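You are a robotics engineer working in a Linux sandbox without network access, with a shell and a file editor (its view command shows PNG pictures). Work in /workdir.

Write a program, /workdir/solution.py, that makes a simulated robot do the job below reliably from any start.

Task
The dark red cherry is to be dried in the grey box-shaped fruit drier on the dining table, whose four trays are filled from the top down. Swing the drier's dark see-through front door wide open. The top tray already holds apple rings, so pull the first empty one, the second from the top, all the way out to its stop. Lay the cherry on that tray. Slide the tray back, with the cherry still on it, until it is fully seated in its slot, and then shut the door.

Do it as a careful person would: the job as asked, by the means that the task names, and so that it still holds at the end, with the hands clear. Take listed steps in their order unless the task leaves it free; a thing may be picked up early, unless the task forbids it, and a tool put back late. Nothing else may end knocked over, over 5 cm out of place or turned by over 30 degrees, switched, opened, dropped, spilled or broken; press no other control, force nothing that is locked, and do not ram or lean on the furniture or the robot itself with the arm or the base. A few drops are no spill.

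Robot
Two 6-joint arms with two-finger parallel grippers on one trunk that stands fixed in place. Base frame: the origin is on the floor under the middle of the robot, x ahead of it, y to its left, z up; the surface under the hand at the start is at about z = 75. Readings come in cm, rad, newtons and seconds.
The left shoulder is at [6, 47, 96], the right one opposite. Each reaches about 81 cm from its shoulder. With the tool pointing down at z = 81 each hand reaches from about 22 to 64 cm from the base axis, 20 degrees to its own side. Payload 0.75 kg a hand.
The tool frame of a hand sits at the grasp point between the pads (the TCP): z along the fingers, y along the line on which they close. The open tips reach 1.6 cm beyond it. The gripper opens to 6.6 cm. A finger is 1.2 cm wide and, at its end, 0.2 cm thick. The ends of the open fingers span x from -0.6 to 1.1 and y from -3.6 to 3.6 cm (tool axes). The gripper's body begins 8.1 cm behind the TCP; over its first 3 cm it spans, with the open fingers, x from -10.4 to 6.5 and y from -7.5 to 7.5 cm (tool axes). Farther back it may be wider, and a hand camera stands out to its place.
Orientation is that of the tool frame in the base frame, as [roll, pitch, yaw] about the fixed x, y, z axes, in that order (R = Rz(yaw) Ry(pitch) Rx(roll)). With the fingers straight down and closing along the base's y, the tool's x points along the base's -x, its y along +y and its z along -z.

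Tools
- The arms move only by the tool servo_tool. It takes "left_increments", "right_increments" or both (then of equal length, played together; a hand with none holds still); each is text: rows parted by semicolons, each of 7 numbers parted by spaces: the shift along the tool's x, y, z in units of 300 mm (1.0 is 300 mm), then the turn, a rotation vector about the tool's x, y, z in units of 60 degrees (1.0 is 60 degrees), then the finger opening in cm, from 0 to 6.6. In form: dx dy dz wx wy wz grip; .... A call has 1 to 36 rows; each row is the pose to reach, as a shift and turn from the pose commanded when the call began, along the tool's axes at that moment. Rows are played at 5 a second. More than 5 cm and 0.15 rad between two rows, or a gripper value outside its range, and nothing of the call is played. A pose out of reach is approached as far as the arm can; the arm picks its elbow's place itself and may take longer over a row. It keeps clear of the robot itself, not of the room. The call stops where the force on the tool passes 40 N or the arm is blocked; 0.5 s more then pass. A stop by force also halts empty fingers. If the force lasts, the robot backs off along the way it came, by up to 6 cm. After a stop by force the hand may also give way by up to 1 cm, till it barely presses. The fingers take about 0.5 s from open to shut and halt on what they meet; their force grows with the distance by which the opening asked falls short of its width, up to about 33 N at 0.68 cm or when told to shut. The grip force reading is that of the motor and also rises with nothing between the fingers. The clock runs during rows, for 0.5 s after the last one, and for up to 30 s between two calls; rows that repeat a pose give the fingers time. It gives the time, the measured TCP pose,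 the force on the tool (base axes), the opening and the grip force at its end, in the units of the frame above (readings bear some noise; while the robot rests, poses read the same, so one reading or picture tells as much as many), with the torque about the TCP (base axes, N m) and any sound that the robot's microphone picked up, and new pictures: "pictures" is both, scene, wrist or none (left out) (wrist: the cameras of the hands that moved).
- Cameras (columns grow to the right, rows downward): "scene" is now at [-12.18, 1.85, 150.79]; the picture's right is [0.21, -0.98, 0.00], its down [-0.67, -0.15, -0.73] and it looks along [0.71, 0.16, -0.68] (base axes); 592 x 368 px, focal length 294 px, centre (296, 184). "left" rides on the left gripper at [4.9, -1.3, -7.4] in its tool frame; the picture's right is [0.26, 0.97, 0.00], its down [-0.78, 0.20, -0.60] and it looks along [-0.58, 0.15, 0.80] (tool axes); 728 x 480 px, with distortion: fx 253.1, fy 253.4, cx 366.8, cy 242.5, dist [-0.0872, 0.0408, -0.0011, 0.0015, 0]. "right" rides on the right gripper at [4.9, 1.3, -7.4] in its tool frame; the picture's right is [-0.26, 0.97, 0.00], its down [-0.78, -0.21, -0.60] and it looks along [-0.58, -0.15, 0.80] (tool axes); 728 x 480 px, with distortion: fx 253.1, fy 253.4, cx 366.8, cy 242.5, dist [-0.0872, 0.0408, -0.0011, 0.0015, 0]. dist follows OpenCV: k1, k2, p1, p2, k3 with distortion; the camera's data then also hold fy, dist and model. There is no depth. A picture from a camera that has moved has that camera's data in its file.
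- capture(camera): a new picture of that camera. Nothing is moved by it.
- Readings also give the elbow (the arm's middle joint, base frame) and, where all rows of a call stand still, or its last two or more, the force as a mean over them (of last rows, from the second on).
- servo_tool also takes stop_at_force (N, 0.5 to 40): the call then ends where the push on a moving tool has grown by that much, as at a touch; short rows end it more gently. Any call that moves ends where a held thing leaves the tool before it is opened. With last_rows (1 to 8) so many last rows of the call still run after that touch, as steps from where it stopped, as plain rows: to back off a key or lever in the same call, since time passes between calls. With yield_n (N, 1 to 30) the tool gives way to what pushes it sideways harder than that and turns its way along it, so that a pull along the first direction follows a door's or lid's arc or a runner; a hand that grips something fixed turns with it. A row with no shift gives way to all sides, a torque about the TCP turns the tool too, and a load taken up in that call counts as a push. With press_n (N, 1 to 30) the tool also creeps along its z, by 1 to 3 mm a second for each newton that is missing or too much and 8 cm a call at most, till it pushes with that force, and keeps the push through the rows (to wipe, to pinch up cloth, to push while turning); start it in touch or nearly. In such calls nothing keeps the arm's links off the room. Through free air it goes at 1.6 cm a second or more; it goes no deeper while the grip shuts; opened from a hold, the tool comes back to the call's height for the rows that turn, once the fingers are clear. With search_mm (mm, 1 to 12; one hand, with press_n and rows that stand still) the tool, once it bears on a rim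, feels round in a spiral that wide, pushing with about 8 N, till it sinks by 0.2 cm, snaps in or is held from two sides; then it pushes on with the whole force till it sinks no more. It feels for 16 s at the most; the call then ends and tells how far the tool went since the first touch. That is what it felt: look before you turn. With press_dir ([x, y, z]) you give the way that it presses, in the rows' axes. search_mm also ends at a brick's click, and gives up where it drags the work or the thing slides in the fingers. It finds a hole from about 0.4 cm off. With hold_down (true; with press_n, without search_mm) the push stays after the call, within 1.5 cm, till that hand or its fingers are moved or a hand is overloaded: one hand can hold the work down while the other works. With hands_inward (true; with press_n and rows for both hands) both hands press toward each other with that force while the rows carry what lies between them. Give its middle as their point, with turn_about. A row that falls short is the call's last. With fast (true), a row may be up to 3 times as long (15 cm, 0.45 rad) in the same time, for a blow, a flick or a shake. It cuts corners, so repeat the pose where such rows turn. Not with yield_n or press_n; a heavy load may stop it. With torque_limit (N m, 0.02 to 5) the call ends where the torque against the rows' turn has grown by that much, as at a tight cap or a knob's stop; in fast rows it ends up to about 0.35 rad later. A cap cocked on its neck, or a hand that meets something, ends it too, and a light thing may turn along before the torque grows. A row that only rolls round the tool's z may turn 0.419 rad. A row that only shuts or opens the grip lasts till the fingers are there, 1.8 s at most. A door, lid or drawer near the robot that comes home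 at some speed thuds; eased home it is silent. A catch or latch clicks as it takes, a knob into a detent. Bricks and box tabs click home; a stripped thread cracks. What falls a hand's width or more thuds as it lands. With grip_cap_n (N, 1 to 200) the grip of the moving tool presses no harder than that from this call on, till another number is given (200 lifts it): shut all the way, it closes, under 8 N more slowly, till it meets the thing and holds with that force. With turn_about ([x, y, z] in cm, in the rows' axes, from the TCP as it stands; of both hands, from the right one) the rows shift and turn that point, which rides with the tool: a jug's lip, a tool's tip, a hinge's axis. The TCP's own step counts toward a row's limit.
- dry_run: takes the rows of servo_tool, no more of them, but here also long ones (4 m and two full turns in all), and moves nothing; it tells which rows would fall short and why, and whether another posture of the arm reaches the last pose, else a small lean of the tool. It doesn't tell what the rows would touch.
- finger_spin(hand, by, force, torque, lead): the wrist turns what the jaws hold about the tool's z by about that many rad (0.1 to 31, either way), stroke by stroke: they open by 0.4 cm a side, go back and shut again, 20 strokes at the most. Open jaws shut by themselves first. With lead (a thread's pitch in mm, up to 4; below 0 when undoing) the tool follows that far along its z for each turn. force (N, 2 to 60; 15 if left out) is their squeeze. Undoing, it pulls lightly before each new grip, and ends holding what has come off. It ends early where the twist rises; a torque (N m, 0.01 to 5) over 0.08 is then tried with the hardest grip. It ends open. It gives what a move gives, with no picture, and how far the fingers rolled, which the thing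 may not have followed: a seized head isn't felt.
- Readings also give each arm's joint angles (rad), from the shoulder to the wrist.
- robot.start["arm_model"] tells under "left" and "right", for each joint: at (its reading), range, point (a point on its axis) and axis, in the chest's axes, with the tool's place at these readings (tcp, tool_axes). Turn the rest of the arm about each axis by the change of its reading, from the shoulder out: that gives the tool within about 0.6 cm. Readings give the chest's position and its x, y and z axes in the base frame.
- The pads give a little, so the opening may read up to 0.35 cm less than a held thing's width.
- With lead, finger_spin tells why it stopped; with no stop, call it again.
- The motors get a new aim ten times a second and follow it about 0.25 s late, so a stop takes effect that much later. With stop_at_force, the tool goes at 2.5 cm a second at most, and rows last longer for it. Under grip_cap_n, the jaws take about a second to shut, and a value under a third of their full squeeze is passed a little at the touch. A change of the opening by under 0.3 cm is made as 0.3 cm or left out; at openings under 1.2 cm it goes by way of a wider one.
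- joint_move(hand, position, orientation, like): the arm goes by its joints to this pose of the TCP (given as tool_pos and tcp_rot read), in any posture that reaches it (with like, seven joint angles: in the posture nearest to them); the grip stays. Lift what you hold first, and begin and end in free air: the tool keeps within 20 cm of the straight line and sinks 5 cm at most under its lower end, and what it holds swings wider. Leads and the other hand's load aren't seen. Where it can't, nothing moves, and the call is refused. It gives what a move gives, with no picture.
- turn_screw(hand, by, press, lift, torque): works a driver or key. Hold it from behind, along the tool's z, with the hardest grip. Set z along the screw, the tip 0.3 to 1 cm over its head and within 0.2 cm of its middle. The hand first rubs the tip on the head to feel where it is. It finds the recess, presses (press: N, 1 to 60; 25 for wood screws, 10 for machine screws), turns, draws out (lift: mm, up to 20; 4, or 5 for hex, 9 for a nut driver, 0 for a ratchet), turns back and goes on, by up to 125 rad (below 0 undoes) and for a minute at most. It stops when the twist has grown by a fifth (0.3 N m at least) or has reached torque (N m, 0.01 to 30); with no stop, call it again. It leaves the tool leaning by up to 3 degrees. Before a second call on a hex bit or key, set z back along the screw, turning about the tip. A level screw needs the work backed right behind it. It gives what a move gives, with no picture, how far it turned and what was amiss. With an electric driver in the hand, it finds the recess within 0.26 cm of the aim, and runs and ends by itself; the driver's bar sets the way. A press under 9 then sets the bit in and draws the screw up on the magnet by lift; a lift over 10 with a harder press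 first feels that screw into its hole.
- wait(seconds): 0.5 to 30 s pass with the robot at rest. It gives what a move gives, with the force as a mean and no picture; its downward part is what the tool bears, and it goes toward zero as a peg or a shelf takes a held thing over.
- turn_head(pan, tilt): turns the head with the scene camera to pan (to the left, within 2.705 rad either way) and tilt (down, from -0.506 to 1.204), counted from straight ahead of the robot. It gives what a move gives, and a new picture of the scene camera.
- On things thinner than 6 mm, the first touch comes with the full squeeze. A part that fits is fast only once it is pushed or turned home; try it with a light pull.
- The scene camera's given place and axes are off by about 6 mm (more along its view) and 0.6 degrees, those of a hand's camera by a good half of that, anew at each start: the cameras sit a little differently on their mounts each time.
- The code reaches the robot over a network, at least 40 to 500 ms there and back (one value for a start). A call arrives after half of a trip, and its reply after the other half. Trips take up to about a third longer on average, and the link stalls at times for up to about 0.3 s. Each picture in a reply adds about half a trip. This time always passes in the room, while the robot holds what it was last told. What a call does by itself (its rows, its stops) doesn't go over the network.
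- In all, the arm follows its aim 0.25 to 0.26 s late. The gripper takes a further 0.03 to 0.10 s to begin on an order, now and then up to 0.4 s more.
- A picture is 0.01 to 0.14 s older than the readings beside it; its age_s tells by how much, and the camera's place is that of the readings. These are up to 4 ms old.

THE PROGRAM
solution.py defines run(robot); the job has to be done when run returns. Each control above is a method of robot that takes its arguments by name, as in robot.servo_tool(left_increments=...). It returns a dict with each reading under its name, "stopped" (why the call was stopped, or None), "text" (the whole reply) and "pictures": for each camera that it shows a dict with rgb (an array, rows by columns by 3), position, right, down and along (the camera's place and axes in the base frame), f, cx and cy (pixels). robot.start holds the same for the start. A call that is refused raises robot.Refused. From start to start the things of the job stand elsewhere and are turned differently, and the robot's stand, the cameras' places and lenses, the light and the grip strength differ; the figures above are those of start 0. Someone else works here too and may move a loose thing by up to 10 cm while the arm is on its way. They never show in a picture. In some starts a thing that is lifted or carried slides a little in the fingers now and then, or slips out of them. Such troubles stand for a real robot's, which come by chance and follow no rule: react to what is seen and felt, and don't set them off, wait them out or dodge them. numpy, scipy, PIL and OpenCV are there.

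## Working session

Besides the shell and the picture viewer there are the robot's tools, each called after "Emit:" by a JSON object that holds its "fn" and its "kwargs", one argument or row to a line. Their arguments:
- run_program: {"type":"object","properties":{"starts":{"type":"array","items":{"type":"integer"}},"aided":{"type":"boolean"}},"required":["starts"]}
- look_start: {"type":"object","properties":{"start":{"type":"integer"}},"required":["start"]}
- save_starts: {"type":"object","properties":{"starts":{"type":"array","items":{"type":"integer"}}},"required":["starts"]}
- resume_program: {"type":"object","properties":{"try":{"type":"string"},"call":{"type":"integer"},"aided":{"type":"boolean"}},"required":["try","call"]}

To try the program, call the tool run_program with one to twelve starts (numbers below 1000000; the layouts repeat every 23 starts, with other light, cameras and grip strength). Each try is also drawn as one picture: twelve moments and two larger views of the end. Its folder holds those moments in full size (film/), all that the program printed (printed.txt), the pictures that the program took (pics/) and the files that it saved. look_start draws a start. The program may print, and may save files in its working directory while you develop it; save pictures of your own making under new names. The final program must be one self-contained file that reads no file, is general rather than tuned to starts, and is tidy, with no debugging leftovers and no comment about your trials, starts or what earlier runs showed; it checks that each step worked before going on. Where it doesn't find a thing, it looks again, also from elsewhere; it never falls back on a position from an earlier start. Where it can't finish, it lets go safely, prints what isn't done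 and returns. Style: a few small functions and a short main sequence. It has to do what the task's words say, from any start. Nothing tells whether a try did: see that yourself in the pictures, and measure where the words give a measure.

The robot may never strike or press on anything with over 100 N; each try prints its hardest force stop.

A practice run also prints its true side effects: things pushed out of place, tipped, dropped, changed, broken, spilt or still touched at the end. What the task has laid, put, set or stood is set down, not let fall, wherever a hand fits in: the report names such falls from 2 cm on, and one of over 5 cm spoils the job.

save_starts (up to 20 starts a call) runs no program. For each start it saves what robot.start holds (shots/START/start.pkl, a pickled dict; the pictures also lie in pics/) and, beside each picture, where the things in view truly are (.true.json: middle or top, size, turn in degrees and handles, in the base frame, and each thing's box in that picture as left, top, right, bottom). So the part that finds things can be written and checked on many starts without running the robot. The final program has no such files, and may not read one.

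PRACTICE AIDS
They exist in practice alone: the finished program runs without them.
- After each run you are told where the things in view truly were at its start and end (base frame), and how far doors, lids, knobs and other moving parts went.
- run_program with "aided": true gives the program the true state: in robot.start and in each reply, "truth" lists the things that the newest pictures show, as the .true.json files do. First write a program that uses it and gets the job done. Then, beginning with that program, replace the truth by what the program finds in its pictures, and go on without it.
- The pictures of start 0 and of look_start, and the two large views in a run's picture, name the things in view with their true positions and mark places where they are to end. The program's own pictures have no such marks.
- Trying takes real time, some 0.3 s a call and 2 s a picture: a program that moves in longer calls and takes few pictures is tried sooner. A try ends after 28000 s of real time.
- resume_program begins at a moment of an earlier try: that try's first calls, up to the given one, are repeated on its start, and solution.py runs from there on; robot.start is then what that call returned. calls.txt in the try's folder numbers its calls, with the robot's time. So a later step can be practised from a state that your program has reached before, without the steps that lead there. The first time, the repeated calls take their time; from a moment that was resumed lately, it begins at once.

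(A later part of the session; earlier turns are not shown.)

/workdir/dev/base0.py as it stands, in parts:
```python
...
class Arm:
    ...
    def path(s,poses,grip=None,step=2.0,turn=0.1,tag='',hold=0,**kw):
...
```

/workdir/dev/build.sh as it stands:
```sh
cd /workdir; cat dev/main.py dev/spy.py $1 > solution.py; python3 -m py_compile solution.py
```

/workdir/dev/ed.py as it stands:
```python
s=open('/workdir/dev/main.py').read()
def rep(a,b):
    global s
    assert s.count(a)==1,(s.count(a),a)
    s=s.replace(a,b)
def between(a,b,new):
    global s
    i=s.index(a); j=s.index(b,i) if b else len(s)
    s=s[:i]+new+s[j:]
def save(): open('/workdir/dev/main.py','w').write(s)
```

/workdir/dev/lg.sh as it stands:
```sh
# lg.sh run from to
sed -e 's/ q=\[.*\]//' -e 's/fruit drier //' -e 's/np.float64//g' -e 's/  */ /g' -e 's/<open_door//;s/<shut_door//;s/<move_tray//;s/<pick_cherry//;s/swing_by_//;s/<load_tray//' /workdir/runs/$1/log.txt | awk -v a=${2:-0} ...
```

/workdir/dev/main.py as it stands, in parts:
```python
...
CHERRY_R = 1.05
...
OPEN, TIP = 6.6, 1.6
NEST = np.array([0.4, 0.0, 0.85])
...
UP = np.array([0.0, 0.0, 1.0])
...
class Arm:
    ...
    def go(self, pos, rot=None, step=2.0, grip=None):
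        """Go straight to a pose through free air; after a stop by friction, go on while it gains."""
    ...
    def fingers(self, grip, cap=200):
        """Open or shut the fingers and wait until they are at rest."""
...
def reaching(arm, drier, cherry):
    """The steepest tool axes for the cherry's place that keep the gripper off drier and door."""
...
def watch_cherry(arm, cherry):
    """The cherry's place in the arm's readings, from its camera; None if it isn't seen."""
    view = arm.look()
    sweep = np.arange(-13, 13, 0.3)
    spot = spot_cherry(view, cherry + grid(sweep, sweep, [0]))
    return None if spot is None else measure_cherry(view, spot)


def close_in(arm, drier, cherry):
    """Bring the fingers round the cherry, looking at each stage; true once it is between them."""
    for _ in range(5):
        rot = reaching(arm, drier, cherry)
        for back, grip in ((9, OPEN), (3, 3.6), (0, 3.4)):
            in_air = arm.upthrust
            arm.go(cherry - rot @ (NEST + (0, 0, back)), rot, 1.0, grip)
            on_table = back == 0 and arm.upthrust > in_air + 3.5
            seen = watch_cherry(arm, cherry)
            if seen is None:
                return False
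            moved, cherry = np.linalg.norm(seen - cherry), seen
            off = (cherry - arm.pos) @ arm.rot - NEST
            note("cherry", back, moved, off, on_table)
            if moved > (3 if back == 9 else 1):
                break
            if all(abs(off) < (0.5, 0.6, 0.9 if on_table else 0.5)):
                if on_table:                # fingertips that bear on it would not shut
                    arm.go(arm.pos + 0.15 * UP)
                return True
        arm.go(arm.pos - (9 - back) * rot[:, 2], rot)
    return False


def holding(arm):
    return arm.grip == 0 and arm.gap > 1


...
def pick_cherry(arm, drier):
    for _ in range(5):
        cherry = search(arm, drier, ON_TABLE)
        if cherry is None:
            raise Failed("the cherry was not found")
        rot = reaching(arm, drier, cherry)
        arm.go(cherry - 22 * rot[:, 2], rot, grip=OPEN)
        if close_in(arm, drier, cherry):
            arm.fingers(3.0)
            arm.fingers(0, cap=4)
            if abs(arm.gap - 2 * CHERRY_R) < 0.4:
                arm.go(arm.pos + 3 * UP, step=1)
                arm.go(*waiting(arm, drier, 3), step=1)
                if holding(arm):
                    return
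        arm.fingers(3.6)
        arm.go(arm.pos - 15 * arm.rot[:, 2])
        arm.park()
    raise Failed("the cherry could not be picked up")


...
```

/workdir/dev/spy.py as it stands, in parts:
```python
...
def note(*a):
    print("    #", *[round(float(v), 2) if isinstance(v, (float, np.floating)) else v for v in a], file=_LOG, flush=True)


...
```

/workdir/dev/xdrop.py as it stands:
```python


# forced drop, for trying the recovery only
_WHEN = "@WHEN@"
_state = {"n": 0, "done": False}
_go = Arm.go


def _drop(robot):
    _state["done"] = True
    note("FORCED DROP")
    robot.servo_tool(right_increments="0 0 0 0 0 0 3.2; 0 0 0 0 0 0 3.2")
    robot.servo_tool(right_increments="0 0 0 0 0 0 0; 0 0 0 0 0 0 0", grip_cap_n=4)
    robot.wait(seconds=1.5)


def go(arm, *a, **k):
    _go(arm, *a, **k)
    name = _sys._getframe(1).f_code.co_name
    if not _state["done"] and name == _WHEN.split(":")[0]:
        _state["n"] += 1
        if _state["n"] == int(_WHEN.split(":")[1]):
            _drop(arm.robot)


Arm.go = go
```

View /workdir/dev/m0.png

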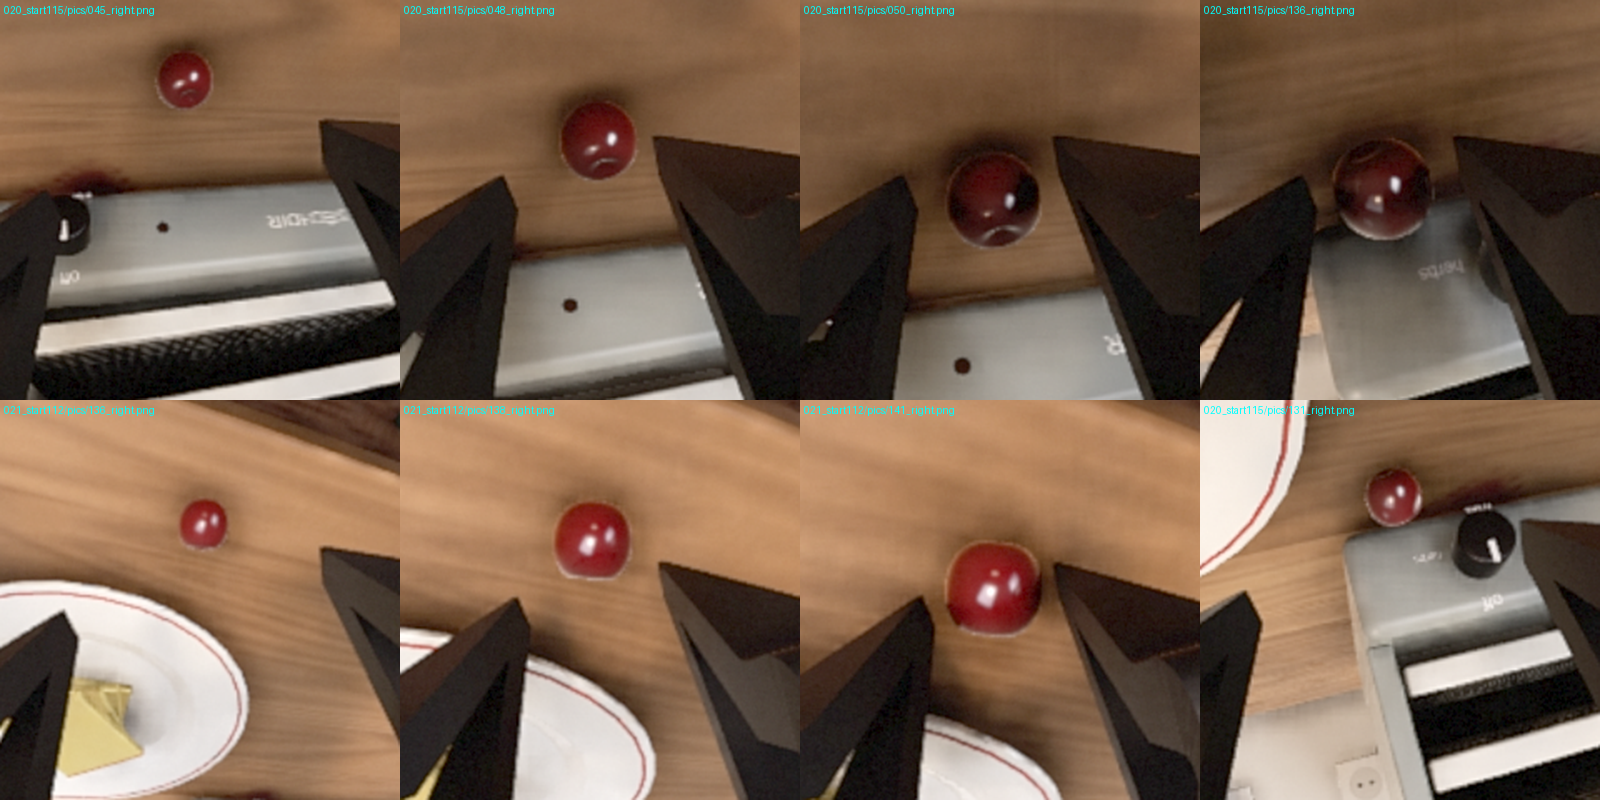

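```bash
cd /workdir/dev; cat > /tmp/e.py <<'E'
import sys; sys.path.insert(0,'/workdir/dev')
from ed import *
between('def close_in(','def holding(','''def close_in(arm, drier, cherry):
    """Bring the fingers round the cherry, looking at each stage; true once it is between them."""
    for slack in (0.5, 0.6, 0.7, 0.8, 0.8):
        rot = reaching(arm, drier, cherry)
        for back, grip in ((9, OPEN), (3, 4.0), (0, 4.0)):
            expected, in_air = cherry, arm.upthrust
            arm.go(expected - rot @ (NEST + (0, 0, back)), rot, 1.0, grip)
            cherry = watch_cherry(arm, expected)
            if cherry is None:
                if back:
                    return False
                cherry = expected           # the fingers shade it
            note("cherry", back, np.linalg.norm(cherry - expected), (cherry - arm.pos) @ arm.rot - NEST, arm.upthrust - in_air)
            if np.linalg.norm(cherry - expected) > (3 if back == 9 else 1):
                break
        on_table = arm.upthrust > in_air + 5
        off = (cherry - arm.pos) @ arm.rot - NEST
        if all(abs(off) < (slack, slack, slack + 0.4 * on_table)):
            if on_table:                    # fingertips that bear on it would not shut
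                arm.go(arm.pos + 0.15 * UP)
            return True
        arm.go(arm.pos - (9 - back) * rot[:, 2], rot)
    return False


''')
rep('if abs(arm.gap - 2 * CHERRY_R) < 0.4:','if 1.55 < arm.gap < 2.5:')
rep('''        arm.fingers(3.6)
        arm.go(arm.pos - 15''','''        arm.fingers(4.0)
        arm.go(arm.pos - 15''')
save()
E
python3 /tmp/e.py; sed -n '/^def pick_cherry/,/^def load_tray/p' main.py; sed 's/@WHEN@/lay_cherry:2/' xdrop.py > /tmp/x.py; sh build.sh /tmp/x.py
```

```text
def pick_cherry(arm, drier):
    for _ in range(5):
        cherry = search(arm, drier, ON_TABLE)
        if cherry is None:
            raise Failed("the cherry was not found")
        rot = reaching(arm, drier, cherry)
        arm.go(cherry - 22 * rot[:, 2], rot, grip=OPEN)
        if close_in(arm, drier, cherry):
            arm.fingers(3.0)
            arm.fingers(0, cap=4)
            if 1.55 < arm.gap < 2.5:
                arm.go(arm.pos + 3 * UP, step=1)
                arm.go(*waiting(arm, drier, 3), step=1)
                if holding(arm):
                    return
        arm.fingers(4.0)
        arm.go(arm.pos - 15 * arm.rot[:, 2])
        arm.park()
    raise Failed("the cherry could not be picked up")


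def lay_cherry(arm, drier):
    """Lay the cherry on the tray; true if it is seen there afterwards."""
    for place in arm.drier.base(np.linspace((-8, -2, MESH_Z + 1), (-11.5, -7.5, MESH_Z + 1), 5)):
        rot = reaching(arm, drier, place)
        if -rot[2, 2] > np.sin(np.radians(49)):
            break
    down = place - rot @ NEST
    for pos, step in ((np.r_[arm.pos[:2], down[2] + 3], 1.5), (down + 3 * UP, 1.5),
                      (down + 1.2 * UP, 0.5), (down - 0.1 * UP, 0.5)):
        if holding(arm):
            arm.go(pos, rot, step)
    arm.fingers(3.5, cap=4)
    arm.withdraw(4.5)
    arm.park()
    return search(arm, drier, ON_TRAY) is not None


def load_tray(left, right, drier):
```

Emit:
{"fn": "run_program", "kwargs": {
  "starts": [5,10,117,118],
  "aided": true
}}

```text
start 5: the program ran to its end; ended at 283 s after 111 calls; force stops 0; side effects: none; picture: runs/022_start5/film.png
truly, at the start (base frame, cm): fruit drier door middle [53.3, 7.8, 91.2], turned to 0.2 degrees (shut 0.0, open 110.0); cherry middle [38.4, -2.2, 76.0], turned 15.0 degrees; raclette cheese slice middle [42.0, -18.0, 77.7], turned -48.0 degrees; raclette cheese slice middle [42.0, -18.0, 77.1], turned -62.0 degrees; raclette cheese slice middle [42.0, -18.0, 76.5], turned -76.0 degrees; raclette cheese slice middle [42.0, -18.0, 75.9], turned -90.0 degrees; cheese plate middle [42.0, -18.0, 75.9], turned -90.0 degrees; fruit drier heat dial middle [51.9, -1.0, 78.2], turned to 0.0 degrees (shut 0.0, open 200.0); bread roll middle [39.0, -35.5, 77.3]
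truly, at the end (base frame, cm): fruit drier door middle [53.2, 7.9, 91.2], turned to 0.0 degrees (shut 0.0, open 110.0); fruit drier upper tray middle [66.1, 8.0, 91.2], slid to 0.0 (shut 0.0, open 18.0); fruit drier upper tray top [67.9, 8.0, 91.3], turned 89.0 degrees; bread roll middle [39.0, -35.5, 77.3]; fork middle [41.0, -44.5, 75.1], turned -90.0 degrees; fork middle [42.0, 40.5, 75.1], turned -90.0 degrees; bread roll middle [50.0, -35.5, 77.3]; wine glass middle [61.0, 37.0, 83.2], turned -90.0 degrees; dinner plate middle [41.0, -60.0, 75.9], turned -90.0 degrees; raclette cheese slice middle [42.0, -18.0, 77.7], turned -48.0 degrees; raclette cheese slice middle [42.0, -18.0, 77.1], turned -62.0 degrees; raclette cheese slice middle [42.0, -18.0, 76.5], turned -76.0 degrees; raclette cheese slice middle [42.0, -18.0, 75.9], turned -90.0 degrees; cheese plate middle [42.0, -18.0, 75.9], turned -90.0 degrees
truly, parts that move: fruit drier door turns from 0 (shut) to 110 (open) degrees: 0.2 at the start, 0 to 106.9 on the way, 0 at the end; fruit drier heat dial turns from 0 (shut) to 200 (open) degrees: 0 at the start, 0 to 0 on the way, 0 at the end; pepper mill head turns from 0 (shut) to 360 (open) degrees: -0 at the start, -0 to -0 on the way, -0 at the end; fruit drier upper tray slides from 0 (shut) to 180 (open) mm: 0.4 at the start, -0 to 180 on the way, 0 at the end; fruit drier top tray slides from 0 (shut) to 180 (open) mm: 0.5 at the start, -0 to 0.5 on the way, 0 at the end; fruit drier lower tray slides from 0 (shut) to 180 (open) mm: 0.2 at the start, 0.2 to 0.2 on the way, 0.2 at the end; fruit drier bottom tray slides from 0 (shut) to 180 (open) mm: 0 at the start, 0 to 0 on the way, 0 at the end
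Done: the cherry is on the second tray, and tray and door are shut.

start 10: the program ran to its end; ended at 249 s after 118 calls; force stops 1, the hardest at 46 N; side effects: none; picture: runs/022_start10/film.png
truly, at the start (base frame, cm): fruit drier door middle [58.3, 2.8, 91.2], turned to 0.2 degrees (shut 0.0, open 110.0); cherry middle [41.5, 2.3, 76.0], turned -3.0 degrees; raclette cheese slice middle [47.0, -23.0, 77.7], turned -48.0 degrees; raclette cheese slice middle [47.0, -23.0, 77.1], turned -62.0 degrees; raclette cheese slice middle [47.0, -23.0, 76.5], turned -76.0 degrees; raclette cheese slice middle [47.0, -23.0, 75.9], turned -90.0 degrees; cheese plate middle [47.0, -23.0, 75.9], turned -90.0 degrees; fruit drier heat dial middle [56.9, -6.0, 78.2], turned to 0.0 degrees (shut 0.0, open 200.0)
truly, at the end (base frame, cm): fruit drier door middle [43.6, 22.2, 91.2], turned to 107.4 degrees (shut 0.0, open 110.0); fruit drier upper tray middle [71.2, 3.0, 91.2], slid to 0.04 (shut 0.0, open 18.0); cherry middle [37.2, -9.5, 76.0], turned 10.0 degrees; bread roll middle [44.0, -40.5, 77.3]; fork middle [47.0, 35.5, 75.1], turned -90.0 degrees; fork middle [46.0, -49.5, 75.1], turned -90.0 degrees; raclette cheese slice middle [47.0, -23.0, 77.7], turned -48.0 degrees; raclette cheese slice middle [47.0, -23.0, 77.1], turned -62.0 degrees; raclette cheese slice middle [47.0, -23.0, 76.5], turned -76.0 degrees; bread roll middle [55.0, -40.5, 77.3]; raclette cheese slice middle [47.0, -23.0, 75.9], turned -90.0 degrees; cheese plate middle [47.0, -23.0, 75.9], turned -90.0 degrees
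truly, parts that move: fruit drier door turns from 0 (shut) to 110 (open) degrees: 0.2 at the start, -0 to 107.4 on the way, 107.4 at the end; fruit drier heat dial turns from 0 (shut) to 200 (open) degrees: 0 at the start, 0 to 0 on the way, 0 at the end; pepper mill head turns from 0 (shut) to 360 (open) degrees: -0 at the start, -0 to -0 on the way, -0 at the end; fruit drier upper tray slides from 0 (shut) to 180 (open) mm: 0.4 at the start, 0.4 to 0.4 on the way, 0.4 at the end; fruit drier top tray slides from 0 (shut) to 180 (open) mm: 0.5 at the start, 0.5 to 0.5 on the way, 0.5 at the end; fruit drier lower tray slides from 0 (shut) to 180 (open) mm: 0.2 at the start, 0.2 to 0.2 on the way, 0.2 at the end; fruit drier bottom tray slides from 0 (shut) to 180 (open) mm: 0 at the start, 0 to 0 on the way, 0 at the end
Not done: lay the cherry on the pulled-out tray, slide the tray back, shut the door; the cherry could not be picked up.

start 117: the program ran to its end; ended at 297 s after 110 calls; force stops 0; side effects: none; picture: runs/022_start117/film.png
truly, at the start (base frame, cm): fruit drier door middle [58.3, 2.8, 91.2], turned to 0.2 degrees (shut 0.0, open 110.0); cherry middle [41.6, 0.5, 76.0], turned -24.0 degrees; raclette cheese slice middle [47.0, -23.0, 77.7], turned -48.0 degrees; raclette cheese slice middle [47.0, -23.0, 77.1], turned -62.0 degrees; raclette cheese slice middle [47.0, -23.0, 76.5], turned -76.0 degrees; raclette cheese slice middle [47.0, -23.0, 75.9], turned -90.0 degrees; cheese plate middle [47.0, -23.0, 75.9], turned -90.0 degrees; fruit drier heat dial middle [56.9, -6.0, 78.2], turned to 0.0 degrees (shut 0.0, open 200.0)
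truly, at the end (base frame, cm): fruit drier door middle [58.2, 3.0, 91.2], turned to 0.0 degrees (shut 0.0, open 110.0); fruit drier upper tray middle [71.0, 3.0, 91.2], slid to 0.01 (shut 0.0, open 18.0); fruit drier upper tray top [72.8, 3.0, 91.3], turned 89.0 degrees; bread roll middle [44.0, -40.5, 77.3]; fork middle [47.0, 35.5, 75.1], turned -90.0 degrees; fork middle [46.0, -49.5, 75.1], turned -90.0 degrees; raclette cheese slice middle [47.0, -23.0, 77.7], turned -48.0 degrees; raclette cheese slice middle [47.0, -23.0, 77.1], turned -62.0 degrees; bread roll middle [55.0, -40.5, 77.3]; raclette cheese slice middle [47.0, -23.0, 76.5], turned -76.0 degrees; raclette cheese slice middle [47.0, -23.0, 75.9], turned -90.0 degrees; cheese plate middle [47.0, -23.0, 75.9], turned -90.0 degrees
truly, parts that move: fruit drier door turns from 0 (shut) to 110 (open) degrees: 0.2 at the start, -0 to 104.7 on the way, 0 at the end; fruit drier heat dial turns from 0 (shut) to 200 (open) degrees: 0 at the start, 0 to 0 on the way, 0 at the end; pepper mill head turns from 0 (shut) to 360 (open) degrees: -0 at the start, -0 to -0 on the way, -0 at the end; fruit drier upper tray slides from 0 (shut) to 180 (open) mm: 0.4 at the start, 0 to 180 on the way, 0.1 at the end; fruit drier top tray slides from 0 (shut) to 180 (open) mm: 0.5 at the start, 0 to 0.5 on the way, 0 at the end; fruit drier lower tray slides from 0 (shut) to 180 (open) mm: 0.2 at the start, 0.2 to 0.2 on the way, 0.2 at the end; fruit drier bottom tray slides from 0 (shut) to 180 (open) mm: 0 at the start, 0 to 0 on the way, 0 at the end
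Done: the cherry is on the second tray, and tray and door are shut.

start 118: the program ran to its end; ended at 245 s after 127 calls; force stops 6, the hardest at 40 N; side effects: none; picture: runs/022_start118/film.png
truly, at the start (base frame, cm): fruit drier door middle [63.3, 7.8, 91.2], turned to 0.2 degrees (shut 0.0, open 110.0); cherry middle [36.7, -10.8, 76.0], turned -55.0 degrees; raclette cheese slice middle [52.0, -18.0, 77.7], turned -48.0 degrees; raclette cheese slice middle [52.0, -18.0, 77.1], turned -62.0 degrees; raclette cheese slice middle [52.0, -18.0, 76.5], turned -76.0 degrees; raclette cheese slice middle [52.0, -18.0, 75.9], turned -90.0 degrees; cheese plate middle [52.0, -18.0, 75.9], turned -90.0 degrees
truly, at the end (base frame, cm): fruit drier door middle [63.4, 7.8, 91.2], turned to 0.0 degrees (shut 0.0, open 110.0); cherry middle [36.7, -10.8, 76.0], turned -55.0 degrees; bread roll middle [49.0, -35.5, 77.3]; fork middle [51.0, -44.5, 75.1], turned -90.0 degrees; fork middle [52.0, 40.5, 75.1], turned -90.0 degrees
truly, parts that move: fruit drier door turns from 0 (shut) to 110 (open) degrees: 0.2 at the start, 0 to 1.3 on the way, 0 at the end; fruit drier heat dial turns from 0 (shut) to 200 (open) degrees: 0 at the start, 0 to 0 on the way, 0 at the end; pepper mill head turns from 0 (shut) to 360 (open) degrees: -0 at the start, -0 to -0 on the way, -0 at the end; crpe maker heat dial turns from 0 (shut) to 220 (open) degrees: 0 at the start, 0 to 0 on the way, 0 at the end
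Not done: open the door, lay the cherry on the pulled-out tray, slide the tray back, shut the door; the door did not open.
```

```bash
cd /workdir; sh dev/lg.sh 022_start118 1 48 | grep -v "^$" | cut -c1-250; echo; sh dev/lg.sh 022_start10 28 72 | grep -v "^$" | cut -c1-230
```

```text
[1] park t=3.9 L n=16 p=[ 28.93 39.85 110.69] F=[11. -5.7 6.4] gap=6.6 gf=0.0 | T door (0.2, [63.1, 22.9, 85.0]) | T cherry [36.7, -10.8, 76.0] | # err [-0.07 -0.15 -0.31]
[2] park t=8.4 R n=19 p=[ 28.99 -39.84 110.84] F=[11.2 4.9 6.9] gap=6.6 gf=0.0 | # err [-0.01 0.16 -0.16]
[3] find_drier t=9.7 | # drier [ 0. 0. -0.02 62.3 9.25 0. ] 0.76
[4] door_angle t=11.6 | # door -2.0 0.57
[5] pull_handle t=16.2 R n=19 p=[ 45.44 -14.27 103.52] F=[ -8.2 -13.6 -1. ] gap=6.6 gf=0.0 | # err [-0.05 0.12 0.02]
[6] locate<pull_handle t=19.1 R n=11 p=[42.03 -2.6 94.43] F=[ -6.1 -18.3 1.2] gap=6.6 gf=0.0 | # err [ 0.28 -0.3 -0.07]
[7] look<sight<locate<pull_handle t=None | # sight right [-3.18 -1.32 -0.01] [ 2.28 -1.5 0.27] 0.74 0.76
[8] locate<pull_handle t=21.1 R n=4 p=[44.75 -0.26 94.41] F=[-10.8 -18.4 0.9] gap=6.6 gf=0.1 | # err [-0.04 0.11 -0.09]
[9] look<sight<locate<pull_handle t=None | # sight right [-3.24 -0.97 -0.07] [ 2.27 -1.51 0.28] 0.68 0.73
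[10] pinch<pull_handle t=23.7 R n=7 p=[55.11 -5.25 95.85] F=[-13.4 -14.4 0.7] gap=3.4 gf=0.0 | # err [-0.06 0.01 0.07]
[11] pinch<pull_handle t=25.4 R n=5 p=[58.16 -4.77 94.07] F=[-16.9 -17.6 2.5] gap=3.4 gf=0.1 | # err [-0. 0.02 0.04]
[12] pinch<pull_handle t=26.9 R n=4 p=[60.32 -4.53 92.85] F=[-18. -18.2 2.4] gap=3.4 gf=0.0 | # err [ 0.02 -0.07 0.07]
[13] pinch<pull_handle t=28.4 R n=4 p=[62.05 -4.17 91.66] F=[-20.1 -19. 3.1] gap=3.4 gf=0.1 | T door (0.0, [63.1, 22.9, 85.0]) | # err [ 0.04 0.03 -0.12]
[14] fingers<pinch<pull_handle t=29.8 R n=2 p=[62.35 -4.5 91.6 ] F=[-24.1 -25. 4.7] gap=0.44 gf=32.9
[15] fingers<pinch<pull_handle t=30.9 R n=2 p=[62.35 -4.5 91.59] F=[-23.6 -24. 4.5] gap=0.44 gf=33.3
[16] pull_handle t=32.6 R n=19 p=[61.8 -4.46 91.65] F=[-16.6 -14.8 0.3] gap=0.43 gf=33.0 STOP stopped in row 5 (right hand): the force on the tool passed its limit at 40 N (the readings are from after the stop); the commanded pose | T door (1.1, [63.
[17] withdraw<pull_handle t=33.7 R n=2 p=[61.82 -4.46 91.65] F=[-15.7 -14.5 -0.2] gap=0.43 gf=33.5 | # err [0.02 0. 0. ]
[18] fingers<withdraw<pull_handle t=35.0 R n=2 p=[61.95 -4.6 91.68] F=[-13.1 -13.2 1.3] gap=2.53 gf=0.0 | T door (0.0, [63.1, 22.9, 85.0])
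[19] withdraw<pull_handle t=37.5 R n=9 p=[60.06 -5.17 92.36] F=[19.6 19.1 -6. ] gap=2.53 gf=0.1 | # err [ 0.26 -0.27 -0.56]
[20] withdraw<pull_handle t=38.9 R n=4 p=[55.05 -5.53 95.73] F=[16.1 17.7 -3.8] gap=2.53 gf=0.2 | # err [-0.02 0.03 0.09]
[21] pull_handle t=42.2 R n=12 p=[ 55.06 -17.48 103.76] F=[13.4 13.6 -0.9] gap=2.53 gf=0.0 | # err [0.01 0.05 0.03]
[22] park<pull_handle t=47.1 R n=21 p=[ 29.04 -40.04 110.91] F=[ 2.5 1.4 -7.8] gap=6.6 gf=0.1 | # err [ 0.04 -0.04 -0.09]
[23] door_angle t=48.3 | # door -2.0 0.57
[24] pull_handle t=53.1 R n=19 p=[ 45.61 -14.5 103.81] F=[ -6.9 -10.5 0.4] gap=6.6 gf=0.1 | # err [ 0.12 -0.11 0.31]
[25] locate<pull_handle t=56.0 R n=11 p=[41.7 -2.37 94.05] F=[ -5.5 -18.4 1.3] gap=6.6 gf=0.0 | # err [-0.05 -0.07 -0.45]
[26] look<sight<locate<pull_handle t=None | # sight right [-3.27 -1.37 0.03] [ 2.31 -1.52 0.3 ] 0.73 0.77
[27] locate<pull_handle t=58.0 R n=4 p=[44.92 -0.33 94.54] F=[-10. -18.8 0.9] gap=6.6 gf=0.0 | # err [0.13 0.04 0.04]
[28] look<sight<locate<pull_handle t=None | # sight right [-3.25 -1.09 -0.05] [ 2.28 -1.5 0.24] 0.72 0.74
[29] pinch<pull_handle t=60.6 R n=7 p=[55.22 -5.26 95.82] F=[-15.3 -15.2 1.1] gap=3.4 gf=0.0 | # err [ 0.04 -0.01 0.08]
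[30] pinch<pull_handle t=62.3 R n=5 p=[58.14 -4.81 93.94] F=[-17. -16.4 0.9] gap=3.4 gf=0.1 | # err [-0.04 -0.02 -0.05]
[31] pinch<pull_handle t=63.8 R n=4 p=[60.34 -4.34 92.71] F=[-18.1 -18.5 3.4] gap=3.4 gf=0.1 | # err [ 0.02 0.12 -0.03]
[32] pinch<pull_handle t=65.3 R n=4 p=[62.05 -4.16 91.67] F=[-19.7 -18.6 2.5] gap=3.4 gf=0.1 | # err [ 0.02 0.03 -0.07]
[33] fingers<pinch<pull_handle t=66.5 R n=2 p=[62.33 -4.52 91.63] F=[-18.5 -17.6 4.1] gap=0.44 gf=32.9
[34] fingers<pinch<pull_handle t=67.6 R n=2 p=[62.34 -4.51 91.63] F=[-18.7 -16.8 4.8] gap=0.44 gf=33.1
[35] pull_handle t=69.3 R n=19 p=[61.72 -4.45 91.71] F=[-19.1 -19.7 -0.8] gap=0.43 gf=32.8 STOP stopped in row 5 (right hand): the force on the tool passed its limit at 40 N (the readings are from after the stop); the commanded po | T door (1.3, [63.
[36] withdraw<pull_handle t=70.4 R n=2 p=[61.79 -4.47 91.71] F=[-19. -19.6 -0.6] gap=0.43 gf=32.4 | T door (1.2, [63.1, 22.9, 85.0]) | # err [ 0.07 -0.02 0. ]
[37] fingers<withdraw<pull_handle t=71.7 R n=2 p=[61.94 -4.58 91.77] F=[-13. -12.8 1. ] gap=2.53 gf=0.0 | T door (0.0, [63.1, 22.9, 85.0])
[38] withdraw<pull_handle t=74.0 R n=8 p=[60.17 -5.11 92.53] F=[19.8 19.5 -5.8] gap=2.53 gf=0.0 | # err [ 0.39 -0.22 -0.46]
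[39] withdraw<pull_handle t=75.7 R n=5 p=[55.13 -5.57 95.63] F=[17.9 18.2 -5.2] gap=2.53 gf=0.1 | # err [ 0.1 -0.01 -0.05]
[40] pull_handle t=78.5 R n=11 p=[ 55.2 -17.45 103.76] F=[14.6 14.6 -0.9] gap=2.53 gf=0.0 | # err [0.07 0.12 0.13]
[41] park<pull_handle t=83.2 R n=20 p=[ 28.75 -40.02 110.7 ] F=[9.5 4.6 1.6] gap=6.6 gf=0.1 | # err [-0.25 -0.02 -0.3 ]
[42] door_angle t=84.5 | # door -2.0 0.57
[43] pull_handle t=89.1 R n=19 p=[ 45.75 -14.41 103.96] F=[ -8.5 -11.1 -0.8] gap=6.6 gf=0.0 | # err [ 0.26 -0.02 0.46]
[44] locate<pull_handle t=92.0 R n=11 p=[41.7 -2.37 94.26] F=[ -6.8 -18.7 1.8] gap=6.6 gf=0.1 | # err [-0.05 -0.07 -0.24]
[45] look<sight<locate<pull_handle t=None | # sight right [-3.13 -1.5 0.08] [ 2.32 -1.54 0.21] 0.73 0.76
[46] locate<pull_handle t=94.0 R n=4 p=[44.78 -0.37 94.44] F=[ -9.4 -15.9 1.8] gap=6.6 gf=0.2 | # err [-0.01 -0. -0.06]
[47] look<sight<locate<pull_handle t=None | # sight right [-3.21 -0.83 -0. ] [ 2.34 -1.55 0.34] 0.69 0.75
[48] pinch<pull_handle t=96.6 R n=7 p=[55.34 -5.3 96. ] F=[-15.1 -16. 1.2] gap=3.4 gf=0.1 | # err [ 0.11 -0. 0.16]

[28] sweep_door t=72.6 L n=6 p=[ 36.03 22.47 106.02] F=[-0.6 -0.5 -9.2] gap=0.0 gf=24.2 | # err [ 0.08 -0.06 0.11]
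[29] park<sweep_door t=75.8 L n=13 p=[ 28.92 40.01 110.69] F=[10.8 -5. 6.8] gap=6.6 gf=0.0 | # err [-0.08 0.01 -0.31]
[30] door_angle t=77.0 | # door 107.0 0.52
[31] glance<search t=78.2 | # spot [41.62 2.62 76. ] 0.21
[32] pick_cherry t=84.0 R n=25 p=[35.64 -1.56 96.35] F=[ -7.9 -14.4 -2.4] gap=6.53 gf=0.0 | # err [ 0.28 -0.03 -0.32]
[33] close_in t=88.0 R n=17 p=[39.13 0.9 85.39] F=[-11.3 -16.3 1.5] gap=6.53 gf=0.0 | # err [ 0.03 -0.13 -0. ]
[34] look<watch_cherry<close_in t=None | # spot [41.47 2.62 76. ] 0.45 | # measure [41.69 2.56 75.54] [0.43 0.52 0.84] | # cherry 9 0.5 [ 0.07 -0.04 9.45] 3.9
[35] close_in t=90.7 R n=9 p=[40.9 2.08 79.13] F=[-11.4 -17.3 4.6] gap=4.03 gf=0.0 | # err [-0.01 0.05 -0.17]
[36] look<watch_cherry<close_in t=None | # spot [41.89 2.46 75.54] 0.38 | # measure [42.02 2.55 75.32] [0.27 0.66 2.27] | # cherry 3 0.4 [-0.22 -0.22 3.14] 3.1
[37] close_in t=92.8 R n=6 p=[41.88 2.73 76.93] F=[-15.7 -21. 11. ] gap=4.01 gf=0.0 | # err [-0.21 0.13 0.67]
[38] look<watch_cherry<close_in t=None | # spot [41.92 2.45 75.32] 0.4 | # measure [41.97 2.52 75.49] [0.63 1.09 2.57] | # cherry 0 0.18 [ 0.14 -0.23 0.49] 6.4
[39] close_in t=94.7 R n=5 p=[42.25 2.81 77.24] F=[ 8.4 12.8 -4.9] gap=4.03 gf=0.0 | # err [0.37 0.08 0.16]
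[40] fingers t=95.9 R n=2 p=[42.2 2.79 77.29] F=[-3.9 -4. -4.9] gap=3.03 gf=0.1
[41] fingers t=98.4 R n=2 p=[42.28 2.77 77.38] F=[ 5.4 6.6 -0.1] gap=1.7 gf=3.2 | T cherry [41.3, 2.4, 76.1]
[42] fingers t=99.4 R n=2 p=[42.29 2.79 77.41] F=[4.1 7.5 0. ] gap=1.7 gf=3.4
[43] pick_cherry t=101.0 R n=5 p=[42.21 2.53 79.75] F=[ 1.9 1.1 -8.6] gap=1.7 gf=4.0 | T cherry [41.3, 2.2, 78.4] | # err [-0.08 -0.26 -0.66]
[44] pick_cherry t=105.7 R n=21 p=[ 36.71 -10.98 79.59] F=[-3.9 -3.2 -0.7] gap=0.0 gf=4.2 STOP stopped in row 17 (right hand): the held thing left the tool; the commanded pose is now the measured one | T cherry [37.7, -9.9, 76.0]
[45] pick_cherry t=107.5 R n=6 p=[ 35.42 -14.78 79.74] F=[ 7.8 11.7 -8.3] gap=0.0 gf=3.0 | # err [ 0.01 -0.1 -0.2 ]
[46] fingers t=108.7 R n=2 p=[ 35.43 -14.82 79.75] F=[ 7.8 12.5 -7.1] gap=4.0 gf=0.1
[47] pick_cherry t=111.3 R n=10 p=[ 28.88 -18.2 92.81] F=[ 7.9 10.3 -4.2] gap=4.0 gf=0.1 | # err [-0.38 -0.14 -0.22]
[48] park t=115.7 R n=19 p=[ 29.19 -39.76 111.3 ] F=[ -9.1 -2.2 -10.5] gap=6.6 gf=0.0 | # err [0.19 0.24 0.3 ]
[49] glance<search t=116.8 | # spot [37.68 -9.64 76. ] 0.27
[50] pick_cherry t=121.7 R n=20 p=[ 33.8 -11.98 97.35] F=[ -7.7 -12.1 -1.7] gap=6.6 gf=0.0 | # err [ 0.09 -0.19 -0.17]
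[51] close_in t=125.3 R n=15 p=[ 36.05 -10.49 85.32] F=[-2.5 -1.5 4.3] gap=6.6 gf=0.1 | # err [-0.19 -0.15 -0.4 ]
[52] look<watch_cherry<close_in t=None | # spot [37.58 -9.62 76. ] 0.48 | # measure [38.01 -9.6 75.02] [0.25 0.4 0.67] | # cherry 9 1.04 [-0.43 -0.14 9.67] 6.0
[53] close_in t=128.2 R n=10 p=[37.73 -9.59 79.11] F=[-8.6 -8.9 4.6] gap=4.0 gf=0.1 | # err [0.08 0.22 0.24]
[54] look<watch_cherry<close_in t=None | # spot [38.21 -9.7 75.02] 0.47 | # measure [38.17 -9.69 75.18] [0.63 0.68 1.13] | # cherry 3 0.24 [ 0.11 -0.32 3.06] 0.3
[55] close_in t=130.0 R n=5 p=[38.26 -9.7 76.85] F=[-21.1 -22.1 21. ] gap=3.96 gf=0.0 | # err [-0.1 -0.12 0.75]
[56] look<watch_cherry<close_in t=None | # spot [38.67 -9.79 75.18] 0.48 | # measure [38.17 -9.74 75.36] [0.72 0.9 1.3 ] | # cherry 0 0.19 [0.01 0.01 0.59] 16.4
[57] close_in t=131.6 R n=4 p=[38.76 -9.52 77.18] F=[ 2.8 3.6 -2.1] gap=4.0 gf=0.0 | # err [0.5 0.18 0.18]
[58] fingers t=132.8 R n=2 p=[38.8 -9.54 77.2 ] F=[ 0.8 0.7 -2.1] gap=2.99 gf=0.1
[59] fingers t=135.1 R n=2 p=[38.87 -9.49 77.21] F=[ 4.2 4.7 -0.5] gap=1.31 gf=5.5 | T cherry [37.4, -10.1, 76.0]
[60] fingers t=136.1 R n=2 p=[38.87 -9.49 77.21] F=[4.4 4.1 0.7] gap=1.31 gf=5.8
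[61] fingers t=137.3 R n=2 p=[38.84 -9.45 77.22] F=[-2.3 -1.8 -2.7] gap=4.01 gf=0.1 | T cherry [37.5, -10.1, 76.0]
[62] pick_cherry t=140.1 R n=11 p=[ 35.48 -11.03 90.87] F=[ 1.9 -0.4 -9.6] gap=4.01 gf=0.0 | # err [-0.47 0.16 -0.96]
[63] park t=145.1 R n=22 p=[ 28.96 -40.19 110.95] F=[ 2.4 1.3 -9. ] gap=6.6 gf=0.1 | # err [-0.04 -0.19 -0.05]
[64] glance<search t=146.2 | # spot [37.43 -9.64 76. ] 0.28
[65] pick_cherry t=151.1 R n=20 p=[ 33.88 -11.74 97.59] F=[ -9.2 -13.5 -4.7] gap=6.6 gf=0.0 | # err [0.3 0.29 0.07]
[66] close_in t=154.9 R n=16 p=[ 35.81 -11.07 85.5 ] F=[0.4 1.4 5.9] gap=6.6 gf=0.1 | # err [-0.3 -0.48 -0.22]
[67] look<watch_cherry<close_in t=None | # spot [37.45 -9.87 76. ] 0.5 | # measure [37.87 -9.7 75.03] [0.4 0.42 0.77] | # cherry 9 1.02 [-0.73 0.18 9.9 ] 10.6
[68] close_in t=157.6 R n=9 p=[37.62 -9.84 78.84] F=[ -9.4 -11.1 4.8] gap=4.0 gf=0.0 | # err [ 0.11 0.06 -0.04]
[69] look<watch_cherry<close_in t=None | # spot [38.07 -9.8 75.03] 0.5 | # measure [38.06 -9.75 75.03] [0.59 0.65 1.58] | # cherry 3 0.2 [-0.02 -0.12 2.96] -1.1
[70] close_in t=159.5 R n=5 p=[38.09 -9.63 76.88] F=[-19.2 -20.9 20.3] gap=3.94 gf=0.0 | # err [-0.15 0.01 0.93]
[71] look<watch_cherry<close_in t=None | # spot [37.96 -9.85 75.03] 0.48 | # measure [38.07 -9.77 75.19] [0.7 0.84 2.41] | # cherry 0 0.16 [ 0.05 -0.1 0.78] 15.5
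[72] close_in t=161.1 R n=4 p=[38.49 -9.48 77.07] F=[-5. -5.2 -3. ] gap=4.0 gf=0.0 | # err [0.4 0.15 0.04]
```

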